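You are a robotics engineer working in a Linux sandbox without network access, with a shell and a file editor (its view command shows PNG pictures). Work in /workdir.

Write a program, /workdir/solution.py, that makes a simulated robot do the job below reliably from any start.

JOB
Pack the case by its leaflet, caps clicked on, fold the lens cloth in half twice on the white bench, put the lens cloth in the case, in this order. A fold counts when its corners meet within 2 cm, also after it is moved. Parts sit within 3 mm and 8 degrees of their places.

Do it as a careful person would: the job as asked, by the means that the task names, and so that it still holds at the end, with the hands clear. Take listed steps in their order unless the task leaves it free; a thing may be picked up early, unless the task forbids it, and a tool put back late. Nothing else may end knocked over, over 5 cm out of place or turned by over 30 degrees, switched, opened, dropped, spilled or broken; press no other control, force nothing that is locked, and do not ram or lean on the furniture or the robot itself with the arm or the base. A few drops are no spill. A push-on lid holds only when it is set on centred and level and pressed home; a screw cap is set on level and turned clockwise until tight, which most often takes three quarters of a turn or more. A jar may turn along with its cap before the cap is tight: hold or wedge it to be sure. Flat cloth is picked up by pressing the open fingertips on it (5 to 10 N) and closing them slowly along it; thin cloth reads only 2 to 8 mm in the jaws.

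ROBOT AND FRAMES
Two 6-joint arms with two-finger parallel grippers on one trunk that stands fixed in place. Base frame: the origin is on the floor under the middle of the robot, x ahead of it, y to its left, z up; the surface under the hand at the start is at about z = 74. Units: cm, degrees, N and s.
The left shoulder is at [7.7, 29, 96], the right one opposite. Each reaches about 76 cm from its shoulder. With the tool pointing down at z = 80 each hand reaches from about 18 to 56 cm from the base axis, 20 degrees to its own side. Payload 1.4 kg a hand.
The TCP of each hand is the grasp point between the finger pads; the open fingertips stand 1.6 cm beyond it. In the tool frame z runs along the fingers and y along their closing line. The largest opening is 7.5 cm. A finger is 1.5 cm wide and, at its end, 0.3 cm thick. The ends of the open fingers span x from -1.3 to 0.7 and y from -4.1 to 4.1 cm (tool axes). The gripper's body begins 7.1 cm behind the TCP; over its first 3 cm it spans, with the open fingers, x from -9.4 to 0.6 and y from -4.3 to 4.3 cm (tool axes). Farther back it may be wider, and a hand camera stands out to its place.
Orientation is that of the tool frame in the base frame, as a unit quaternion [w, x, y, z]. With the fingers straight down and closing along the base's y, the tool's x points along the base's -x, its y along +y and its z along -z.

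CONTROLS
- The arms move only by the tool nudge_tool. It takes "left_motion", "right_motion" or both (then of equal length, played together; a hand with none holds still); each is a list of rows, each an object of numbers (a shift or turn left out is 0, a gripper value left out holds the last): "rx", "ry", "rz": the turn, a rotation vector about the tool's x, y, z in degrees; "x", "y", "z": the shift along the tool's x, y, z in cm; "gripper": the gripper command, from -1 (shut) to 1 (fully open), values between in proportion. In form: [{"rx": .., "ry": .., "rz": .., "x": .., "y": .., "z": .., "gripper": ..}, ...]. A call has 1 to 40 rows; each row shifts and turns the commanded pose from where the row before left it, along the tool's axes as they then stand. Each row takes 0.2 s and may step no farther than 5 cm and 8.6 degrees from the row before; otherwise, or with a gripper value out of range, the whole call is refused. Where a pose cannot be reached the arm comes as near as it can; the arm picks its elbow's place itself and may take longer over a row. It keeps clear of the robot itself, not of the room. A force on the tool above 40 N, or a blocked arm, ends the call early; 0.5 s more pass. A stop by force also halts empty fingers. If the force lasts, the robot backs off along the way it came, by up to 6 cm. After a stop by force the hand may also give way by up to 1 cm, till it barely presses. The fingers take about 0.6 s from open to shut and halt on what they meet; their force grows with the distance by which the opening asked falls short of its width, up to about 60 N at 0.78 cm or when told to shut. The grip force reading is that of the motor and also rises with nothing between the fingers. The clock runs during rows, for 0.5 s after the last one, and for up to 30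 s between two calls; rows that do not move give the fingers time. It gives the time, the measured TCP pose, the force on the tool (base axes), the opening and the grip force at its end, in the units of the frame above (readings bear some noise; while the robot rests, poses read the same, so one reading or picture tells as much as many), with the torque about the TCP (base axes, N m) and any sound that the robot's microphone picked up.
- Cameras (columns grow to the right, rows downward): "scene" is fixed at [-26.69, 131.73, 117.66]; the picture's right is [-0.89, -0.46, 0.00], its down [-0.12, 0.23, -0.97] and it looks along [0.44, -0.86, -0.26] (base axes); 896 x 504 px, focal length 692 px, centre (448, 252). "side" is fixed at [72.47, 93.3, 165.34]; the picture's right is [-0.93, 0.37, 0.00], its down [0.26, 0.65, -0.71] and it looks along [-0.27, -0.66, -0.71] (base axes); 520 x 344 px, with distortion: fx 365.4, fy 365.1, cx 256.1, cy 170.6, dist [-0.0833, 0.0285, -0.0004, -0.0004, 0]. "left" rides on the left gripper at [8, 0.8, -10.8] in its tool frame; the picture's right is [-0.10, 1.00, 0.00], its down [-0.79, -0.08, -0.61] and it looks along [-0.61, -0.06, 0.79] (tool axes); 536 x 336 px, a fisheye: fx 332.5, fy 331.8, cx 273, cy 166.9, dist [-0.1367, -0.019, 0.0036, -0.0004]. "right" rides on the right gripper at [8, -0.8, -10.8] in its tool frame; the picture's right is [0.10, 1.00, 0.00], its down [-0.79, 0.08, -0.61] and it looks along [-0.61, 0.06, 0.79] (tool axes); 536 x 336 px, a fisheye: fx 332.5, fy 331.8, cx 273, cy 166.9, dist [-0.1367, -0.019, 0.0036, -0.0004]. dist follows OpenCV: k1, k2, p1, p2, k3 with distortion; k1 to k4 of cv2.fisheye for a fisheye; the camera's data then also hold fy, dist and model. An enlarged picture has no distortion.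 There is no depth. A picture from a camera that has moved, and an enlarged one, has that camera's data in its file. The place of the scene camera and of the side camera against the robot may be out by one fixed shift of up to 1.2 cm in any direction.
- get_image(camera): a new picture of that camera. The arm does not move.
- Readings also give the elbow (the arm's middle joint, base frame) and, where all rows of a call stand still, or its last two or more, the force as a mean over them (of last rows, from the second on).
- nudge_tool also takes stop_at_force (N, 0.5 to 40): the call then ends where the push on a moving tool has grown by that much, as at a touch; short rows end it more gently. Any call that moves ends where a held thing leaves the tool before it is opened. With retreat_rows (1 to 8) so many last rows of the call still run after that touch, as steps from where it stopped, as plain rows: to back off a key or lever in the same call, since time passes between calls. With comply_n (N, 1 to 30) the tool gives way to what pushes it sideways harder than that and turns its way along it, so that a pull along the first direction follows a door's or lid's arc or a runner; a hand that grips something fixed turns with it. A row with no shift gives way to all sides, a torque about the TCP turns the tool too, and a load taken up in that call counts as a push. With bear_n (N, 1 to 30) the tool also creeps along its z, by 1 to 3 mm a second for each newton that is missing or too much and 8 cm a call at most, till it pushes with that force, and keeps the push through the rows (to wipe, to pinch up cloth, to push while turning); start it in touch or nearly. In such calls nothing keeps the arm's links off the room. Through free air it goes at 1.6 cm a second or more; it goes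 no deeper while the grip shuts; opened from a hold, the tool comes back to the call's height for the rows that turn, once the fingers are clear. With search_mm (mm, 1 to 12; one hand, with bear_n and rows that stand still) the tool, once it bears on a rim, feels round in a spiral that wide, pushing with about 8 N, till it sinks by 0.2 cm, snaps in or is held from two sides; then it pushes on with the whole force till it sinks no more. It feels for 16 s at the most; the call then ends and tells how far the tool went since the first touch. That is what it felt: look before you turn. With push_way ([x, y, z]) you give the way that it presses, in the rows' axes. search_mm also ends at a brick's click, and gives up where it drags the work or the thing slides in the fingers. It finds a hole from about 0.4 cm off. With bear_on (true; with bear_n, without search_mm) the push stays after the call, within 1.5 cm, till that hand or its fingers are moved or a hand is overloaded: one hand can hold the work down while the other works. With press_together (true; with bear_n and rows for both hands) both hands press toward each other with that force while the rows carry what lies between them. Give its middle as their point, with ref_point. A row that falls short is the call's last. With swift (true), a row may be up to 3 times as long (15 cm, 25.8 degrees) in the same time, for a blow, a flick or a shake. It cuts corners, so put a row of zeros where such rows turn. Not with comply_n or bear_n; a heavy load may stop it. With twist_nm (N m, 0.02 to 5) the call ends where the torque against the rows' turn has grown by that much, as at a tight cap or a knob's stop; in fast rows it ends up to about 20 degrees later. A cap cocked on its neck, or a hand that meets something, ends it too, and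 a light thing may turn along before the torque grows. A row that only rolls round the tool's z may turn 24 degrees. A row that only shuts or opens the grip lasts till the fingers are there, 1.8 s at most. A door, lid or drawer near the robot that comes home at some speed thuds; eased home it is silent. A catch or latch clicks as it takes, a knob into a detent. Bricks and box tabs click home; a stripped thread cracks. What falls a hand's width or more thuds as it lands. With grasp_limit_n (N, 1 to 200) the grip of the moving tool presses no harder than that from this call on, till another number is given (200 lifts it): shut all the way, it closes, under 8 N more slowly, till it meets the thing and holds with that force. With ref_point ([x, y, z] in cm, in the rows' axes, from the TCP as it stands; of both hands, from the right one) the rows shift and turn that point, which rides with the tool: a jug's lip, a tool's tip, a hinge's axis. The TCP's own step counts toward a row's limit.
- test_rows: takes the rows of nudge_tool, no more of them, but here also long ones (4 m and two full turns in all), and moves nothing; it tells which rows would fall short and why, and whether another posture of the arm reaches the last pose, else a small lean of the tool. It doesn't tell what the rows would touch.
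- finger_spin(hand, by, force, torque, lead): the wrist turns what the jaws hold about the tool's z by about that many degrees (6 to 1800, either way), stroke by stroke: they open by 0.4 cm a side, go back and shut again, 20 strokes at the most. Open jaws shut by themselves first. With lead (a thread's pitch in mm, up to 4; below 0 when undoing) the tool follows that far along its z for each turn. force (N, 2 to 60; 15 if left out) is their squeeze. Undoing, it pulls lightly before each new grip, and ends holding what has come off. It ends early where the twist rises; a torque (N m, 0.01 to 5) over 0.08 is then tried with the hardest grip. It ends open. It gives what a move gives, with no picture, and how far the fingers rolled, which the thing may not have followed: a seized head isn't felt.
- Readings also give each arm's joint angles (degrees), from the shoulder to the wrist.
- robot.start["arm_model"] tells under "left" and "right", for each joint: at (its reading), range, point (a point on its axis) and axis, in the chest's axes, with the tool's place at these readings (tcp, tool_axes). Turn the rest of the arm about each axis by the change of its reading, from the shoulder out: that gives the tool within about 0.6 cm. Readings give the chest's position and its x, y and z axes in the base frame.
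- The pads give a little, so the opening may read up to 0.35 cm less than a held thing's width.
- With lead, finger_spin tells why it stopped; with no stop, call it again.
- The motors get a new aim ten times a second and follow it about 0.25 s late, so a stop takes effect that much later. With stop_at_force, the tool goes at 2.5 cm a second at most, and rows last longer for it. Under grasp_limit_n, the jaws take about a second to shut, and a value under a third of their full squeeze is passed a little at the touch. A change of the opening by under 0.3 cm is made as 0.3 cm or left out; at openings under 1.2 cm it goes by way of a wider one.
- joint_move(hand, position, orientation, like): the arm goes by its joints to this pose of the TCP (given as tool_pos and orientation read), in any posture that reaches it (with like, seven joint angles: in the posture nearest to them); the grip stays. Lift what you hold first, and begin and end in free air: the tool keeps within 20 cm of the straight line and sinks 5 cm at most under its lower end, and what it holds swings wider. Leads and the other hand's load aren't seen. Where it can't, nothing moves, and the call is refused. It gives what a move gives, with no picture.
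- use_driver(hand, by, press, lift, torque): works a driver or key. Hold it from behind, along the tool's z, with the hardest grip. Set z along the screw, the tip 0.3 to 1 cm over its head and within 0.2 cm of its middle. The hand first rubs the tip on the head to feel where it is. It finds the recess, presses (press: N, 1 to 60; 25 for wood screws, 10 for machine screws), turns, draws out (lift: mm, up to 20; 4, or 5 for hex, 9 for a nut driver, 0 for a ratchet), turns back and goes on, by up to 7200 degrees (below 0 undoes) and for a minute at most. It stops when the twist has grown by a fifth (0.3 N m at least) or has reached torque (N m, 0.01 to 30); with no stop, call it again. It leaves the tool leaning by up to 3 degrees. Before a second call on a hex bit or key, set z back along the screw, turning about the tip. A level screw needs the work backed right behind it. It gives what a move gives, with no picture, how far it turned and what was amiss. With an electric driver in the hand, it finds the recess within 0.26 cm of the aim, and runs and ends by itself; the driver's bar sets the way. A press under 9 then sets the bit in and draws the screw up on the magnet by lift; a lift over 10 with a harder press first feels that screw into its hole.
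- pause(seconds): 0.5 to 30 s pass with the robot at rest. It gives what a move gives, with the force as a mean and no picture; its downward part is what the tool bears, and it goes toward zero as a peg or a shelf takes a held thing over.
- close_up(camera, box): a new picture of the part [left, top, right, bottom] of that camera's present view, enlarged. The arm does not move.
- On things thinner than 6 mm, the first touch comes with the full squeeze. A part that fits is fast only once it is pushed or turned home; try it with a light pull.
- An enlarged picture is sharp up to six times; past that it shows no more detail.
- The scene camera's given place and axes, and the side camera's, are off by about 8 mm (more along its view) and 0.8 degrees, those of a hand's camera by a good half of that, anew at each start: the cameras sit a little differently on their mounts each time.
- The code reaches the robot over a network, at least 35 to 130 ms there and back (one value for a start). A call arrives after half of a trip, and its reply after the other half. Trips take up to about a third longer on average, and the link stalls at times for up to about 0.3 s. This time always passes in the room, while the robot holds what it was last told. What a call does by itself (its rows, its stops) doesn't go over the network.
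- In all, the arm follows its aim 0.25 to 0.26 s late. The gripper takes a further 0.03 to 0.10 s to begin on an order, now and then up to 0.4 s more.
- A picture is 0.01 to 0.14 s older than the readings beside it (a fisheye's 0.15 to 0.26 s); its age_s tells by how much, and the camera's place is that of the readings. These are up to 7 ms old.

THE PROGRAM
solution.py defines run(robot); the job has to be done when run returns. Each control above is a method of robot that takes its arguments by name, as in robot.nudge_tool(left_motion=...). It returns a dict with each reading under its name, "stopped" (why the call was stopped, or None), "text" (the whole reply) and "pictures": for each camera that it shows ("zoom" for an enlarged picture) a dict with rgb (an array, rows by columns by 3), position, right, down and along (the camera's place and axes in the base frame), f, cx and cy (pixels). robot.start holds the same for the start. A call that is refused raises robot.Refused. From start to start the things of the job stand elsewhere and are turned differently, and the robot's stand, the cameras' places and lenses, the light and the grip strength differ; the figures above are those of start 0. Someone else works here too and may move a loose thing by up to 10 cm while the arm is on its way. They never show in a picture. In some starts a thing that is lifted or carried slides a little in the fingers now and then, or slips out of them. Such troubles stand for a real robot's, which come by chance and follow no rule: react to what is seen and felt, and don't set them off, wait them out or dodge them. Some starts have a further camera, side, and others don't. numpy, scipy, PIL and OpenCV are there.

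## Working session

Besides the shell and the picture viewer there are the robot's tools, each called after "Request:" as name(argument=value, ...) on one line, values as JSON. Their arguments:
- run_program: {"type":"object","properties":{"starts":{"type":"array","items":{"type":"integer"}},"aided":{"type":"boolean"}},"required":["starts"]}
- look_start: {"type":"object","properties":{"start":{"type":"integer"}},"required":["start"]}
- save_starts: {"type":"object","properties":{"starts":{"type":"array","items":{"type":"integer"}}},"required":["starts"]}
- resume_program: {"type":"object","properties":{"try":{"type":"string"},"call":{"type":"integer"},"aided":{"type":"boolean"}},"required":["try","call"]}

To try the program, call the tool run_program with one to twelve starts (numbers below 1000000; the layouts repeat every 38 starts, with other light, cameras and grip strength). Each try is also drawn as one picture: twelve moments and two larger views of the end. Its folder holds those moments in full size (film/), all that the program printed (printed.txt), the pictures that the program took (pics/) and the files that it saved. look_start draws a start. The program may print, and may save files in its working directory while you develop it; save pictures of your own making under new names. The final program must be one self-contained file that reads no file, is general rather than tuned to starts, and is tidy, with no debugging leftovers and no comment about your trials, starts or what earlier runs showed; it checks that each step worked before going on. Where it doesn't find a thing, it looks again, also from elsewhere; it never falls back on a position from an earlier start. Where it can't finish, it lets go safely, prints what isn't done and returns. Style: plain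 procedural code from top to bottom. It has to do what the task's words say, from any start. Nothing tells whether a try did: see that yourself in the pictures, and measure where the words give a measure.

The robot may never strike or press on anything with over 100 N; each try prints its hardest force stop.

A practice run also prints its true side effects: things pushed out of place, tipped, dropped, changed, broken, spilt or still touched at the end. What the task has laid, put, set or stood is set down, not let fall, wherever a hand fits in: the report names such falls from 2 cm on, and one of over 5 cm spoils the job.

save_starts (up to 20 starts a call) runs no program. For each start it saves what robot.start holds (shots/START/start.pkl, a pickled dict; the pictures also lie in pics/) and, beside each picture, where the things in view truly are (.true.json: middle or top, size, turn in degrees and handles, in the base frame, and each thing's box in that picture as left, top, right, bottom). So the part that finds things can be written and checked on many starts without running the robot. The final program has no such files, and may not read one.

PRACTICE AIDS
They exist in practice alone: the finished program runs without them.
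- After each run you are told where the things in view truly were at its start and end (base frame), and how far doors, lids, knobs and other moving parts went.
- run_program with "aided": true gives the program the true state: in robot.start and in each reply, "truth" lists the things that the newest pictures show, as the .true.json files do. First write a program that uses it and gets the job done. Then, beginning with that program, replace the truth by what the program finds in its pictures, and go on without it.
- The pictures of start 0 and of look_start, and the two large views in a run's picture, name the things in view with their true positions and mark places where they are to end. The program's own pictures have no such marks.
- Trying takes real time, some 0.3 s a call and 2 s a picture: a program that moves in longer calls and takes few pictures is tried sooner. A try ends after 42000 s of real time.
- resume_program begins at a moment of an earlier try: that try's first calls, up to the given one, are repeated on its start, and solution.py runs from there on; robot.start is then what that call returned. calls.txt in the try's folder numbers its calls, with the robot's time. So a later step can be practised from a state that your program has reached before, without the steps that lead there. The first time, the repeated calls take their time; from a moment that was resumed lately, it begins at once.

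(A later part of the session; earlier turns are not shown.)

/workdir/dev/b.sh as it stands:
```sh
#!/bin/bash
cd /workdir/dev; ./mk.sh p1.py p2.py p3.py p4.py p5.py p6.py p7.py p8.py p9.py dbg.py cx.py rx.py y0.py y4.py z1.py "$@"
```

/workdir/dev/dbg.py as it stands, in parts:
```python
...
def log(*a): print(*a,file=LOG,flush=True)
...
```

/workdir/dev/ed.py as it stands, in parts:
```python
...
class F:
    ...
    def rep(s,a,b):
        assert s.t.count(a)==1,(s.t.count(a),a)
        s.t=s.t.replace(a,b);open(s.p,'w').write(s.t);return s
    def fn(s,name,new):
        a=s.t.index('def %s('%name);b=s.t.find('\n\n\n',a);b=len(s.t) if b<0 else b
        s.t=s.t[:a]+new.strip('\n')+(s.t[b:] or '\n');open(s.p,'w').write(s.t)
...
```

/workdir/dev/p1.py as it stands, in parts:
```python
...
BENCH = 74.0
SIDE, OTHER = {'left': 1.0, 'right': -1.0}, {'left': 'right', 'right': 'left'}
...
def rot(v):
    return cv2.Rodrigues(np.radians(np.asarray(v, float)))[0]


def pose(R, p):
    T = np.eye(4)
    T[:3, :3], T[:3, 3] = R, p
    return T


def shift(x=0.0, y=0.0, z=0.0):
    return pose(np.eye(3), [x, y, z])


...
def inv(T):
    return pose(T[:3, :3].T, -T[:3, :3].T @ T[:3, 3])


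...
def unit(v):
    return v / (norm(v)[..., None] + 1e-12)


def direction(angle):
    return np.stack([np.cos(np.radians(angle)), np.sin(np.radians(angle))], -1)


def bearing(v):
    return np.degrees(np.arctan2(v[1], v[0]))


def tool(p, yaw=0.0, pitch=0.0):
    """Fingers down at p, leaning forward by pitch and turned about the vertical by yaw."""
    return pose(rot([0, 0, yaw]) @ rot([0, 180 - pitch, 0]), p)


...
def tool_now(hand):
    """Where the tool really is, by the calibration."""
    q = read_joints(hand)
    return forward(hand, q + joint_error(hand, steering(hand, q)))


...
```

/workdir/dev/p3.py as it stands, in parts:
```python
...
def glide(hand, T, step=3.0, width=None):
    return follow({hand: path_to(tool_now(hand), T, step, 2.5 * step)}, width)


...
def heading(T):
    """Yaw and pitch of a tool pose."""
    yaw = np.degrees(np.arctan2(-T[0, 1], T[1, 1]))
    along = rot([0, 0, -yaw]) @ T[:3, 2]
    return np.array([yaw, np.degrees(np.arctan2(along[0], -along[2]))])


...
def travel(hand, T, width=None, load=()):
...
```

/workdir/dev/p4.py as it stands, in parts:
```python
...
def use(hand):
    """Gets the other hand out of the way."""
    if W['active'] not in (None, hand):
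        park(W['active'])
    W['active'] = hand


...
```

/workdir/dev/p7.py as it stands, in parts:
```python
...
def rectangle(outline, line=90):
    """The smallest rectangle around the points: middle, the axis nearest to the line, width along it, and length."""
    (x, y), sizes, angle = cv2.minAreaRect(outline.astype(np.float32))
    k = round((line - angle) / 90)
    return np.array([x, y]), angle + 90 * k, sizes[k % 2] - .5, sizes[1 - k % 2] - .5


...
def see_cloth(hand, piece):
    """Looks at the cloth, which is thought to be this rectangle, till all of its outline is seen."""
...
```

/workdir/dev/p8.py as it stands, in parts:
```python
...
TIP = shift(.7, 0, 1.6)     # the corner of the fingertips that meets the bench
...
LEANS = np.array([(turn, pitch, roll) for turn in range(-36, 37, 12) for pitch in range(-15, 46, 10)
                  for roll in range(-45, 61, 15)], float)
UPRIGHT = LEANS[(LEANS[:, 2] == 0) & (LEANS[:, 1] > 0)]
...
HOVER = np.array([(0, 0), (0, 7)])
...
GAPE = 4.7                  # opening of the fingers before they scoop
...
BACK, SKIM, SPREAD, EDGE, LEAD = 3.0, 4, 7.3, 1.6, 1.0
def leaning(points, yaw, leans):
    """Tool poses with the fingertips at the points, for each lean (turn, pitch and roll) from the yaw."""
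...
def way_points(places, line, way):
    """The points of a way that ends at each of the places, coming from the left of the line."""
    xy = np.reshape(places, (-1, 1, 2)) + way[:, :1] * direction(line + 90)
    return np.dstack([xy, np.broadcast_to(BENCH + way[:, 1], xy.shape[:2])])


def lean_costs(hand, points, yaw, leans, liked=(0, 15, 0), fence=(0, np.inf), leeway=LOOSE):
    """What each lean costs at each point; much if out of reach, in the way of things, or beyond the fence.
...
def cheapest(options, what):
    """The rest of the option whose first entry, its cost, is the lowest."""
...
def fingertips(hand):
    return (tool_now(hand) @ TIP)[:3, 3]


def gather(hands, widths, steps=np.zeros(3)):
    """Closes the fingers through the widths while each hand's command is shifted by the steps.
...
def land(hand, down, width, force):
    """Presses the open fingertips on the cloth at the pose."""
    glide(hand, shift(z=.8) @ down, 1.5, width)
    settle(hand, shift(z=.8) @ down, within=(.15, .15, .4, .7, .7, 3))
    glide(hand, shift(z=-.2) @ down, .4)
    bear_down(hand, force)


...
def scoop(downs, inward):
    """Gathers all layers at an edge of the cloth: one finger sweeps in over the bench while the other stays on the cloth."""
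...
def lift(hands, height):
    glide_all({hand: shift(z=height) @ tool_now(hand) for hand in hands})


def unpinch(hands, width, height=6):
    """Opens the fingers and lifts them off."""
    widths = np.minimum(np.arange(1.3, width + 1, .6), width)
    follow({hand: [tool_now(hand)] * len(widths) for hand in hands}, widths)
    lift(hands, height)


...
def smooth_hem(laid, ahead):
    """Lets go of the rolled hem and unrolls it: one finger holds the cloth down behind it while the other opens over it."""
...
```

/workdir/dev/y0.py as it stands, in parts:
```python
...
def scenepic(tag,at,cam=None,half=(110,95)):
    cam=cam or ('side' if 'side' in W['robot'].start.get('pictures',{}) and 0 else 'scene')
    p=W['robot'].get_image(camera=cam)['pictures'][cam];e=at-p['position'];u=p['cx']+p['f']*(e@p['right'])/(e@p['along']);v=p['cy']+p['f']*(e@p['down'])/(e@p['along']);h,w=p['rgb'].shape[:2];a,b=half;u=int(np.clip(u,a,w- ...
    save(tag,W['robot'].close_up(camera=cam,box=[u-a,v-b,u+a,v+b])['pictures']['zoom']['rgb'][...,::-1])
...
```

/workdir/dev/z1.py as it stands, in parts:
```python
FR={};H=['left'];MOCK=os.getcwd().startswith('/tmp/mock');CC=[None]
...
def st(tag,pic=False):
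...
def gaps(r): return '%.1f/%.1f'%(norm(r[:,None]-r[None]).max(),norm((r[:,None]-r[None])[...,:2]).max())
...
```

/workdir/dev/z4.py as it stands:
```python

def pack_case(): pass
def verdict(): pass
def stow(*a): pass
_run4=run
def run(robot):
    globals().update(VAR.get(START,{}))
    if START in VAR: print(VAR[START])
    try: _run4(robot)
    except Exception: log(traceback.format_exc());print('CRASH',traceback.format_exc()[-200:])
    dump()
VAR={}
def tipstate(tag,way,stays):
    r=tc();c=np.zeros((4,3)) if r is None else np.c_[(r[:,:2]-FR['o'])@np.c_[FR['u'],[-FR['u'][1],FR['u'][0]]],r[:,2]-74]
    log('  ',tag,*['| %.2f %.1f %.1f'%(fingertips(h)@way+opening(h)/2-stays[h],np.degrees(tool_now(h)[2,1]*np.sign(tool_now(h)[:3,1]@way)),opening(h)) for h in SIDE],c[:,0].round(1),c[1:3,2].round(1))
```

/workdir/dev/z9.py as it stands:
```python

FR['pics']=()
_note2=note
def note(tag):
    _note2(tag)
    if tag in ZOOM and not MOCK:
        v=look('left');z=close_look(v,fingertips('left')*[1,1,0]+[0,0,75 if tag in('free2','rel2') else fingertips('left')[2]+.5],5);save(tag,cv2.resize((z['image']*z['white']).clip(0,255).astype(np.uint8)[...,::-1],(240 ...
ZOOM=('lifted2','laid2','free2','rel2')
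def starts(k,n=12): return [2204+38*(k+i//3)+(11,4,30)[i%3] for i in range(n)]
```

```bash
cd /workdir; python3 - <<'E'
import cv2,glob,numpy as np
out=[]
for s in ('102_start2462','102_start2512','102_start2500'):
    F=sorted(glob.glob('runs/%s/pics/*_left.png'%s));row=[]
    L=[]
    for f in F[-14:]:
        im=cv2.imread(f);b,g,r=im.astype(float).transpose(2,0,1);m=(b<.55*g)&(r>.95*g)&(g>.7*r)&(r>60)
        L.append((f[-12:-9],int(m.sum()/1000)))
    print(L)
E
grep -n "STAGE" runs/102_start2462/log.txt runs/102_start2512/log.txt | cut -c1-70; cat dev/dbg.py dev/cx.py dev/rx.py dev/y0.py | cut -c1-220
```

```text
[('064', 29), ('099', 29), ('101', 18), ('110', 24), ('132', 15), ('137', 19), ('139', 13), ('141', 10), ('160', 8), ('164', 9), ('167', 22), ('172', 22), ('174', 17), ('183', 8)]
[('059', 24), ('093', 30), ('096', 30), ('105', 25), ('122', 8), ('127', 17), ('129', 13), ('131', 11), ('149', 10), ('153', 12), ('156', 23), ('160', 19), ('163', 16), ('176', 8)]
[('059', 33), ('094', 35), ('097', 34), ('106', 22), ('123', 7), ('128', 19), ('130', 9), ('132', 6), ('151', 5), ('155', 4), ('158', 22), ('163', 20), ('165', 16), ('173', 3)]
runs/102_start2462/log.txt:1:STAGE PACKED call 34 62.0 144 None
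runs/102_start2462/log.txt:3:STAGE FLAT call 42 93.7 179 (array([46.21
runs/102_start2462/log.txt:10:STAGE STRIP call 79 204.6 589 (array([42
runs/102_start2462/log.txt:32:STAGE PACKET call 143 299.2 1063 (array(
runs/102_start2512/log.txt:1:STAGE PACKED call 34 60.5 145 None
runs/102_start2512/log.txt:3:STAGE FLAT call 38 85.2 168 (array([46.23
runs/102_start2512/log.txt:10:STAGE STRIP call 74 199.1 530 (array([44
runs/102_start2512/log.txt:32:STAGE PACKET call 132 296.4 951 (array([


import pickle,os,time,traceback,inspect,sys
np.set_printoptions(precision=2,suppress=True,linewidth=180)
LOG=open('log.txt','w');VIEWS=[];CALLS=[]
def log(*a): print(*a,file=LOG,flush=True)
def begin(robot):
    W.update({'robot':robot,'reply':robot.start,'scene':{},'offset':{h:np.zeros(6) for h in SIDE},'drift':{h:np.zeros(3) for h in SIDE},'mount':{h:np.eye(4) for h in SIDE},'command':{},'sag':{h:np.zeros(6) for h in SIDE}
def pack_view(v):
    v={k:a for k,a in v.items() if k not in('free','hulls')};v['image']=cv2.imencode('.jpg',(v['image']*v['white']).round().astype(np.uint8),[cv2.IMWRITE_JPEG_QUALITY,96,cv2.IMWRITE_JPEG_SAMPLING_FACTOR,cv2.IMWRITE_JPEG_
def who(k=2): return sys._getframe(k).f_code.co_name
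_make_view=make_view
def make_view(*a):
    v=_make_view(*a);v['id']=len(VIEWS);v['scene']=dict(W['scene']);v['n']=len(CALLS);VIEWS.append(pack_view(v));CALLS.append(None);return v
_call=call
def call(tool_name,**a):
    r=_call(tool_name,**a);CALLS.append({k:v for k,v in r.items() if k not in('pictures','truth')})
    extra=[l for l in r['text'].split('\n') if l.strip() and not l.startswith(('left_','right_','chest','time_s','left joints allow','right joints allow','stops so far'))]
    if r['stopped'] or extra: log('   !',len(CALLS),r['stopped'],' '.join(extra)[:200])
    return r
def dump():
    pickle.dump((VIEWS,{k:W[k] for k in W if k in('scene','offset','mount','drift','cloth','front','whites','clicked','lost','sag')},CALLS),open('d.pkl','wb'))
import glob
START=int(os.getcwd().split('start')[-1]) if 'start' in os.getcwd() else 0
def save(tag,im): cv2.imwrite(f'z{len(glob.glob("z*.png")):02d}_{tag}.png',im)
def true_cloth(tag=None,pic=False):
    r=W['robot'].get_image(camera='scene');t=[t for t in r.get('truth',[]) if t['name']=='lens cloth']
    if not t: return None
    c=np.array(t[0]['own_corners'])
    if tag: log(tag,c.round(1).tolist(),'open',t[0]['lies_open'],'top',t[0]['top_z'],'gaps',np.array([norm(c[i]-c[i-1]) for i in range(4)]).round(1))
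    if pic:
        p=r['pictures']['scene'];e=np.r_[c.mean(0)[:2],79]-p['position'];u=p['cx']+p['f']*(e@p['right'])/(e@p['along']);v=p['cy']+p['f']*(e@p['down'])/(e@p['along']);u=int(np.clip(u,130,766));v=int(np.clip(v,80,424))
        save(tag,W['robot'].close_up(camera='scene',box=[u-130,v-80,u+130,v+80])['pictures']['zoom']['rgb'][...,::-1])
    return c
def shot(tag,hand):
    v=look(hand);save(tag+hand[0],(v['image']*v['white']).clip(0,255).astype(np.uint8)[:,60:480,::-1]);return v
def topdump(tag,views,outline):
    im,seen=top_view(views);im=(im[...,::-1]*190).clip(0,255).astype(np.uint8);c=outline.mean(0);i,j=int((c[0]-10)/CELL),int((c[1]+55)/CELL)
    im=np.pad(im,((90,90),(90,90),(0,0)))[i+20:i+160,j+20:j+160][::-1,::-1];save(tag,cv2.resize(im,None,fx=2,fy=2))
    R=rectangle(outline);log(tag,'rect',R[0],np.array(R[1:]),len(views))
def spread(tag,pic=False):
    c=true_cloth(None if not pic else tag,pic);d=norm(c[:,None]-c[None]);log('  ',tag,'adj',np.array([d[i,i-1] for i in range(4)]).round(1),'diag',round(d[0,2],1),round(d[1,3],1),'mean',c.mean(0).round(1));return c
def resume(robot,run):
    begin(robot);_,S,_=pickle.load(open(f'/workdir/runs/{run}/d.pkl','rb'));W.update(S);W['front']=W['scene']['case'][0,3]-28.3
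    for h in SIDE: anchor(h,read_pose(h))
    for h in SIDE:
        W['open view'][h]=look(h)
def state(tag,hands=SIDE,pic=False):
    true_cloth(tag,pic);log('   tips',*[fingertips(h) for h in hands],*[opening(h) for h in hands],*[np.array(W['reply'][h+'_wrist_force']) for h in hands])
def note(tag): pass
FR={};H=['left']
def uv(tag,pic=False):
    r=true_cloth();c=r[:,:2]-FR['o'];d=norm(r[:,None]-r[None])
    if pic: scenepic(tag,(r.mean(0)+fingertips(H[0]))/2)
    t=fingertips(H[0]);log(f'{tag:8s} u',(c@FR['u']).round(1),'v',(c@FR['v']).round(1),'z',(r[:,2]-74).round(1),'max',d.max().round(1),'w',opening(H[0]),'tip',np.r_[(t[:2]-FR['o'])@np.c_[FR['u'],FR['v']],t[2]-74].round(1
def scenepic(tag,at,cam=None,half=(110,95)):
    cam=cam or ('side' if 'side' in W['robot'].start.get('pictures',{}) and 0 else 'scene')
    p=W['robot'].get_image(camera=cam)['pictures'][cam];e=at-p['position'];u=p['cx']+p['f']*(e@p['right'])/(e@p['along']);v=p['cy']+p['f']*(e@p['down'])/(e@p['along']);h,w=p['rgb'].shape[:2];a,b=half;u=int(np.clip(u,a,w-
    save(tag,W['robot'].close_up(camera=cam,box=[u-a,v-b,u+a,v+b])['pictures']['zoom']['rgb'][...,::-1])
def zoom(tag,r=7,back=2,hand=None):
    hand=hand or H[0];v=look(hand);z=close_look(v,apply(tool_now(hand),[back,0,1.0]),r);save(tag,(z['image']*z['white']).clip(0,255).astype(np.uint8)[...,::-1])
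def touch(hand,down,force):
    glide(hand,shift(z=1.2)@down,1.5);settle(hand,shift(z=1.2)@down,within=(.2,.2,.4,.7,.7,3));glide(hand,shift(z=-.2)@down,.4);bear_down(hand,force);W['squeeze'][hand]=200
def sweep(hand,C,widths,offsets):
    return send({hand:[joints_for(hand,shift(*o)@C) for o in offsets]},widths)
```

```bash
cd /workdir; python3 - <<'E'
import cv2,numpy as np
I=[cv2.imread('runs/%s/pics/%s_left.png'%a) for a in (('102_start2462','172'),('102_start2512','156'),('102_start2462','099'),('102_start2500','094'))]
cv2.imwrite('v/a.png',np.vstack([np.hstack(I[:2]),np.hstack(I[2:])]))
E
```

```text
(no output)
```

View /workdir/v/a.png

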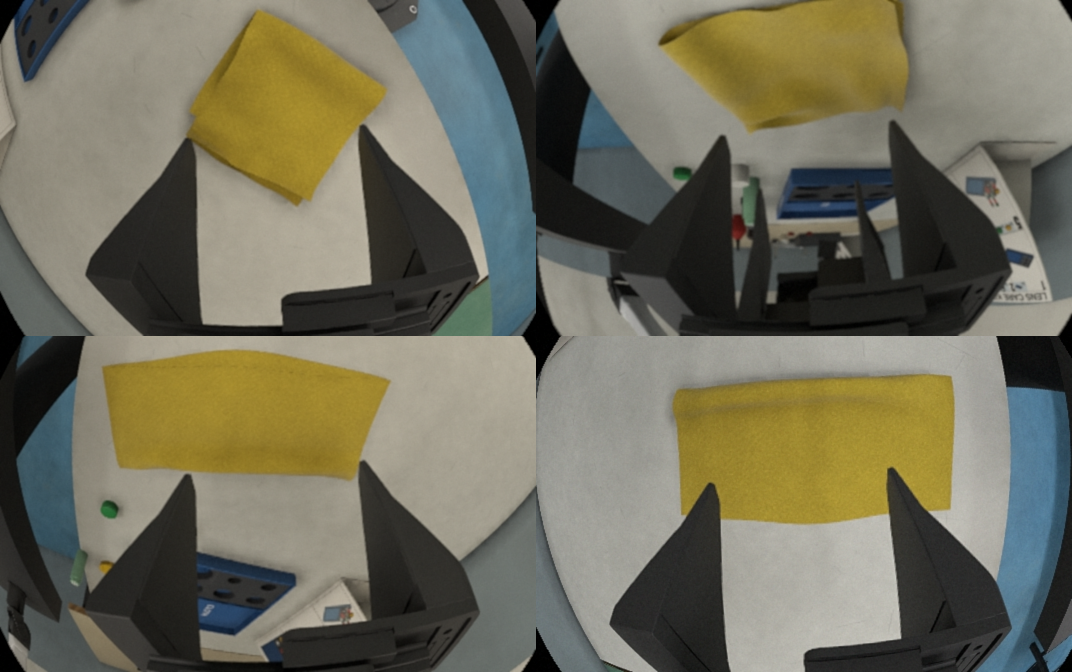

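```bash
cd /workdir; grep -il "rehang\|re_hang\|def hang" dev/*.py runs/*/solution.py | sed 's/_start.*//' | uniq | tr '\n' ' '; for r in 063 064 065 066 067 068 069; do for d in runs/${r}_*; do echo "## $d"; grep -E '^\w+ +u \[' $d/log.txt | cut -c1-100 | sed 's/  */ /g' | awk 'NR==1{print} {l=$0} END{print l}'; break; done; done; grep -n -A32 "def stow" dev/p8_v4.py | cut -c1-160
```

```text
## runs/063_start46
strip u [28.7 0.6 0. 28.1] v [ 0.4 0.1 0. -0.2] z [0.2 0.1 0.1 0.1] max 28.7 w 7.49 3.59 [ 
rel u [28.6 18.1 18. 28. ] v [ 0.7 -5.3 -4.1 0. ] z [0.2 0.8 0.8 0.1] max 12.1 w 5.11 5.11 [26
## runs/064_start46
strip u [28.7 0.6 0. 28.1] v [ 0.4 0.1 0. -0.2] z [0.2 0.1 0.1 0.1] max 28.7 w 7.49 3.59 [ 
rel u [32.7 16.9 16.3 31.9] v [-2.2 -7.8 -8.8 -2.6] z [0.1 2.3 2.3 0.1] max 17.9 w 5.03 5.03 [25
## runs/065_start46
strip u [28.7 0.6 0. 28.1] v [ 0.4 0.1 0. -0.2] z [0.2 0.1 0.1 0.1] max 28.7 w 7.49 3.59 [ 
rel u [29.3 28.6 27.5 28.5] v [-2.3 -2.9 -2.5 -2.9] z [0.2 1.5 1.8 0.1] max 2.4 w 5.07 4.99 [25.
## runs/066_start46
strip u [28.7 0.6 0. 28.1] v [ 0.4 0.1 0. -0.2] z [0.2 0.1 0.1 0.1] max 28.7 w 7.49 3.59 [ 
rel2 u [15.2 13.2 12.1 15. ] v [1.4 0.2 0.2 0.6] z [0.2 1.8 1.8 0.1] max 3.7 w 6.12 5.81 [14.1 0
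## runs/067_start46
strip u [28.7 0.6 0. 28.1] v [ 0.4 0.1 0. -0.2] z [0.2 0.1 0.1 0.1] max 28.7 w 7.49 3.59 [ 
rel2 u [15.8 14.5 13.8 15.3] v [1.6 1.3 1.6 0.8] z [0.2 1.6 1.6 0.1] max 2.4 w 6.01 6.01 [18.4 1
## runs/068_start42

## runs/069_start106
strip u [28.3 0.3 0. 28.2] v [ 0. -0.4 0. -0.5] z [0.2 0.2 0.1 0.1] max 28.3 w 7.45 3.46 [15
rel2 u [14.6 13.6 11.8 15.4] v [ 1.9 2. 2.1 -0.2] z [0.1 0.5 0.1 0.1] max 4.2 w 2.87 2.95 [15.
321:def stow(piece, course):
322-    """Draws the folded cloth by its closed corner, which points along the course, into the bay."""
323-    for _ in range(4):
324-        middle, line, width, length = piece
325-        reach = np.hypot(width, length) / 2 - NIP
326-        place = middle + reach * direction(course)
327-        points, courses = drag_way(place, course, reach)
328-        hand, down, poses = plan_drag(points, courses)
329-        note(('drag', hand, place, course, heading(down), len(poses), len(points)))
330-        use(hand)
331-        travel(hand, shift(z=7) @ down, 6)
332-        seen = see_corner(look(hand), place, course, NIP)
333-        down = down if seen is None else shift(*(seen - place)) @ down
334-        if pinch({hand: down}, 6, 5) < .1:
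335-            raise Trouble('the hand did not get the cloth')
336-        note('nipped')
337-        way = sum((path_to(A, B, 1.5, 5) for A, B in zip([tool_now(hand)] + poses[1:], poses[1:])), [])
338-        for i in range(0, len(way), 12):
339-            if not follow({hand: way[i:i + 12]}) or opening(hand) < .08:
340-                raise Trouble('the cloth slipped from the fingers')
341-            note('dragged')
342-        glide(hand, shift(z=BENCH + 1.2 - fingertips(hand)[2]) @ tool_now(hand), .6)
343-        course = courses[len(poses) - 1]
344-        piece = fingertips(hand)[:2] - reach * direction(course), course + 45, width, length
345-        unpinch([hand], 4.5, 0)
346-        note('left')
347-        if len(poses) == len(points):
348-            return piece
349-        piece = rectangle(see_cloth(hand, piece)[0], course + 45)
350-        course = piece[1] - 45
351-
352-
```

```bash
cd /workdir; diff runs/101_start2367/solution.py runs/102_start2462/solution.py | cut -c1-170 | head -60; grep -h "STAGE PACKET" runs/102*/log.txt | cut -c30-130 | head -4; grep -n -A22 "^def press" dev/p6.py; sed -n 1,60p dev/p1.py | grep -n "def tool" ; grep -n -A5 "^def tool(" dev/p1.py; grep -n -A12 "^def use" dev/p?.py
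```

```text
1653,1654c1653,1654
< HEM = np.array([3.2, .6])   # how far the scooped corner comes to lie beyond the fingertips, ahead and to the left
< BACK, SKIM, SPREAD, EDGE = 3.0, 4, 7.3, 1.1
---
> HEM = np.array([2.7, .2])   # how far the scooped corner comes to lie beyond the fingertips, ahead and to the left
> BACK, SKIM, SPREAD, EDGE, LEAD = 3.0, 4, 7.3, 1.6, 1.0
2021c2021
< def smooth_hem(hand, laid, ahead):
---
> def smooth_hem(laid, ahead):
2023c2023
<     unpinch([hand], 2, 3.5)
---
>     unpinch(laid, 2, 3.5)
2025,2028c2025,2030
<     back = (laid @ TIP)[:3, 3] * [1, 1, 0] + np.r_[-BACK * ahead, BENCH]
<     down = pose(rot(SKIM * np.r_[ahead[1], -ahead[0], 0]) @ tool(back, *heading(laid))[:3, :3], back) @ inv(TIP)
<     glide(hand, shift(z=3.5) @ down, 1.5, 1.2)
<     land(hand, down, 1.2, 4)
---
>     skim = rot(SKIM * np.r_[ahead[1], -ahead[0], 0])
>     for hand, T in laid.items():
>         back = np.r_[(T @ TIP)[:2, 3] - BACK * ahead, BENCH]
>         down = pose(skim @ tool(back, *heading(T))[:3, :3], back) @ inv(TIP)
>         glide(hand, shift(z=3.5) @ down, 1.5, 1.2)
>         land(hand, down, 1.2, 4)
2030,2031c2032,2033
<     widths, along = np.arange(1.6, SPREAD, .4), down[:3, 1] * np.sign(down[:2, 1] @ ahead)
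<     gather([hand], widths, np.outer((widths - 1.2) / 2, along))
---
>     widths = np.arange(1.6, SPREAD, .4)
>     gather(laid, widths, np.outer((widths - 1.2) / 2 + LEAD, skim[:, :2] @ ahead))
2058,2059c2060
<     for hand in SIDE:
<         smooth_hem(hand, poses[hand], axes[0])
---
>     smooth_hem(poses, axes[0])
2420c2421,2436
< VAR=dict(zip(starts(2),[{}]*6+[dict(EDGE=1.9)]*6))
---
> VAR=dict(zip(starts(6),[{}]*3+[dict(BACK=3.6)]*3+[dict(BACK=3.6,SKIM=2)]*3))
> _sh=smooth_hem;L={}
> def smooth_hem(laid,ahead): L.update(laid,a=ahead);log('laid',*[heading(T) for T in laid.values()],bearing(ahead));_sh(laid,ahead)
> ZOOM=('borne2','stroked2','rel2','on2')
> def stow(piece,course):
>     FR['follow']=0;hand='left';ahead=L['a'];laid=L[hand]
>     for tuck in (0,1.4,2.4):
>         back=(laid@TIP)[:3,3]*[1,1,0]+np.r_[-.1*ahead,BENCH]
>         down=pose(rot(2*np.r_[ahead[1],-ahead[0],0])@tool(back,*heading(laid))[:3,:3],back)@inv(TIP)
>         glide(hand,shift(z=3.5)@down,1.5,1.2);land(hand,down,1.2,6)
>         widths,along=np.linspace(1.6,3.6,6),np.r_[ahead,0]
>         gather([hand],widths,np.outer((widths-1.2)/2+1,along));press(hand,TIP,7)
>         if not tuck: note('on2')
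>         if tuck: w=np.linspace(3.6,3.6-tuck,5);gather([hand],w[1:]);st('nip');set_fingers(hand,w[-2::-1])
>         press(hand,TIP,0);lift([hand],5);r=st('end')
>         if r is not None: print('>',gaps(r),end=' ')
122 (array([43.1 , 17.76]), 79.79602813720703, 13.99209976196289, 14.434981346130371)
079 (array([35.62, 13.42]), 109.29004669189453, 14.495548248291016, 14.519145011901855)
063 (array([37.16, 16.95]), 111.37062072753906, 14.47074031829834, 14.693428039550781)
56 (array([39.32, 18.86]), 101.040940284729, 13.971003532409668, 14.443793296813965)
156:def press(hand, grip, force):
157-    """Pushes the frame grip straight down with the force."""
158-    start, end = joints_for(hand, W['command'][hand]), read_joints(hand) + leads(hand, grip, np.array([0, 0, -force]))
159-    return send({hand: [start + (end - start) * k for k in (.34, .67, 1, 1)]})
160-
161-
162-def rub(hand, T, force, sideways):
163-    """Presses the held part down at the pose and pushes it round in all directions, so that it finds its way in."""
164-    k = np.arange(14)
165-    round_about = sideways * np.interp(k, [0, 2, 11, 13], [0, 1, 1, 0])[:, None] * direction(45 * k + 180) * [1, 1.4]
166-    forces = np.c_[(round_about + [.08 * force, 0]) @ T[:2, :2].T, -force * np.interp(k, [0, 2, 11, 13], [.3, 1, 1, .7])]
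167-    return send({hand: motor_angles(hand, T @ inv(W['grip'])) + leads(hand, W['grip'], forces)})
168-
169-
170-def lower(hand, goal, entry, lean):
171-    """Lowers the held part step by step, but no farther than it follows. Gives its height over the goal."""
172-    for k, rise in enumerate(np.arange(entry - .3, -.75, -.45)):
173-        glide(hand, shift(z=rise) @ goal @ twist(lean * ([k < 1] * 3 + [k < 2] * 3)) @ inv(W['grip']), .25)
174-        left = -miss_of(hand, goal, W['grip'])[2]
175-        if left > rise + .5 or left < .15:
176-            break
177-    return left
178-
111:def tool(p, yaw=0.0, pitch=0.0):
112-    """Fingers down at p, leaning forward by pitch and turned about the vertical by yaw."""
113-    return pose(rot([0, 0, yaw]) @ rot([0, 180 - pitch, 0]), p)
114-
115-
116-def chain(hand, q):
dev/p4.py:259:def use(hand):
dev/p4.py-260-    """Gets the other hand out of the way."""
dev/p4.py-261-    if W['active'] not in (None, hand):
dev/p4.py-262-        park(W['active'])
dev/p4.py-263-    W['active'] = hand
dev/p4.py-264-
dev/p4.py-265-
dev/p4.py-266-def survey():
dev/p4.py-267-    """Looks over the bench, calibrates both arms on the case and finds the parts."""
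dev/p4.py-268-    sightings, views = [], []
dev/p4.py-269-
dev/p4.py-270-    def sight(hand, T):
dev/p4.py-271-        travel(hand, T, FULL_OPEN)
```

```bash
cd /workdir/dev; python3 - <<'E'
from ed import F
f=F('p8.py')
f.fn('smooth_hem','''def smooth_hem(hand, laid, ahead):
    """Lets go of the rolled hem and unrolls it: one finger holds the cloth down behind it while the other opens over it."""
    unpinch([hand], 2, 3.5)
    note('free2')
    skim, back = rot(SKIM * np.r_[ahead[1], -ahead[0], 0]), np.r_[(laid @ TIP)[:2, 3] - BACK * ahead, BENCH]
    down = pose(skim @ tool(back, *heading(laid))[:3, :3], back) @ inv(TIP)
    glide(hand, shift(z=3.5) @ down, 1.5, 1.2)
    land(hand, down, 1.2, 4)
    note('borne2')
    widths = np.arange(1.6, SPREAD, .4)
    gather([hand], widths, np.outer((widths - 1.2) / 2 + LEAD, skim[:, :2] @ ahead))
    note('stroked2')
''')
f.rep("    smooth_hem(poses, axes[0])\n","    for hand in SIDE:\n        smooth_hem(hand, poses[hand], axes[0])\n")
f.rep("3.0, 4, 7.3, 1.6, 1.0","3.0, 4, 7.3, 1.7, .3")
f.rep("np.array([2.7, .2])","np.array([2.8, .25])")
E
cat ed.py | head -12; grep -n "SKIM, SPREAD\|^HEM" p8.py
cat > v.py <<'E'


KINDS='C'
S=starts(9);VAR={s:dict(KINDS=k) for s,k in zip(S,['CCU','UUV','VVC','UUC','VVU','CCV']*2)}
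ZOOM=()
def rehang(piece,kind):
    middle,line,width,length=piece;ax=direction(line+np.array([-90,0]))
    inward={'U':ax[0],'V':ax[1],'C':unit(ax[0]+ax[1])}[kind];half={'U':length/2,'V':width/2,'C':np.hypot(width,length)/2-.6}[kind]
    place=middle+(GAPE/2-.9-half)*inward;L=2*half-3.5;best=[]
    end=np.array([41,14.])+(3.8-half)*inward
    way=np.array([(L+6,L+2.2),(L+5,L-.1),(L+.7,L*.84),(L*.7,L*.57),(L*.4,L*.28),(0,1.2)])
    pts=way_points(end,bearing(inward)-90,way)[0]
    for hand in SIDE:
        for s in (1,-1):
            yaw=bearing(inward)-90*s
            take=lean_costs(hand,way_points(place,0,HOVER),yaw,UPRIGHT)[0].mean(0)+(UPRIGHT[:,0]/12)**2
            along=lean_costs(hand,pts,yaw,LEANS,(0,20,30*s))
            best.append((take.min()+along.min(1).mean(),hand,yaw,UPRIGHT[take.argmin()],LEANS[along.argmin(1)]))
    hand,yaw,lean,leans=cheapest(best,'hang');log('hang',kind,hand,yaw,lean,leans.tolist())
    use(hand);down=leaning(np.r_[place,BENCH],yaw,lean)[0];travel(hand,shift(z=5)@down,4)
    scoop({hand:down},inward);st('nip');lift([hand],2)
    glide(hand,shift(*.6*L*inward,L)@tool_now(hand),1.5);st('up')
    for k,(p,l) in enumerate(zip(pts,leans)):
        glide(hand,leaning(p,yaw,l)[0],1.2)
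        if k==0:
            st('hung')
            if not MOCK: scenepic('h%d'%N[0],fingertips(hand)-[0,0,L/2],half=(65,65));N[0]+=1
    st('down');unpinch([hand],4.5);r=st('again')
    if r is not None: print('>',gaps(r),end=' ')
    piece=rectangle(see_cloth(hand,(np.array([41,14.]),)+tuple(piece[1:])),line);FR['u']=direction(piece[1]-90);st('end');log(piece)
    return piece
N=[0]
def stow(piece,course):
    FR['follow']=0;FR['u']=direction(piece[1]-90);st('begin')
    for k in KINDS: piece=rehang(piece,k)
if MOCK: KINDS='CUV'
E
./b.sh z4.py z9.py v.py; timeout 550 python3 mock.py 11; grep -h "^hang\|TROUBLE" /tmp/mock/log.txt | sed 's/\.0//g'
```

```text
import sys
class F:
    def __init__(s,p): s.p='/workdir/dev/'+p;s.t=open(s.p).read()
    def rep(s,a,b):
        assert s.t.count(a)==1,(s.t.count(a),a)
        s.t=s.t.replace(a,b);open(s.p,'w').write(s.t);return s
    def fn(s,name,new):
        a=s.t.index('def %s('%name);b=s.t.find('\n\n\n',a);b=len(s.t) if b<0 else b
        s.t=s.t[:a]+new.strip('\n')+(s.t[b:] or '\n');open(s.p,'w').write(s.t)
    def add(s,new): s.t=s.t.rstrip('\n')+'\n\n\n'+new.strip('\n')+'\n\n\n';open(s.p,'w').write(s.t)
19:HEM = np.array([2.8, .25])   # how far the scooped corner comes to lie beyond the fingertips, ahead and to the left
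20:BACK, SKIM, SPREAD, EDGE, LEAD = 3.0, 4, 7.3, 1.7, .3
MOCK 11 done 142 calls 311 s sim 59 s real
hang C left -35 [ 0. 15.  0.] [[0, 25, 30], [0, 25, 30], [0, 25, 30], [0, 25, 30], [0, 25, 30], [0, 25, 30]]
hang U left -800000095367432 [ 0. 15.  0.] [[0, 25, 30], [0, 25, 30], [0, 25, 30], [0, 15, 30], [0, 15, 30], [0, 15, 30]]
hang V left 10 [ 0. 15.  0.] [[0, 25, 30], [0, 25, 30], [0, 25, 30], [0, 25, 30], [0, 25, 30], [0, 25, 30]]
```

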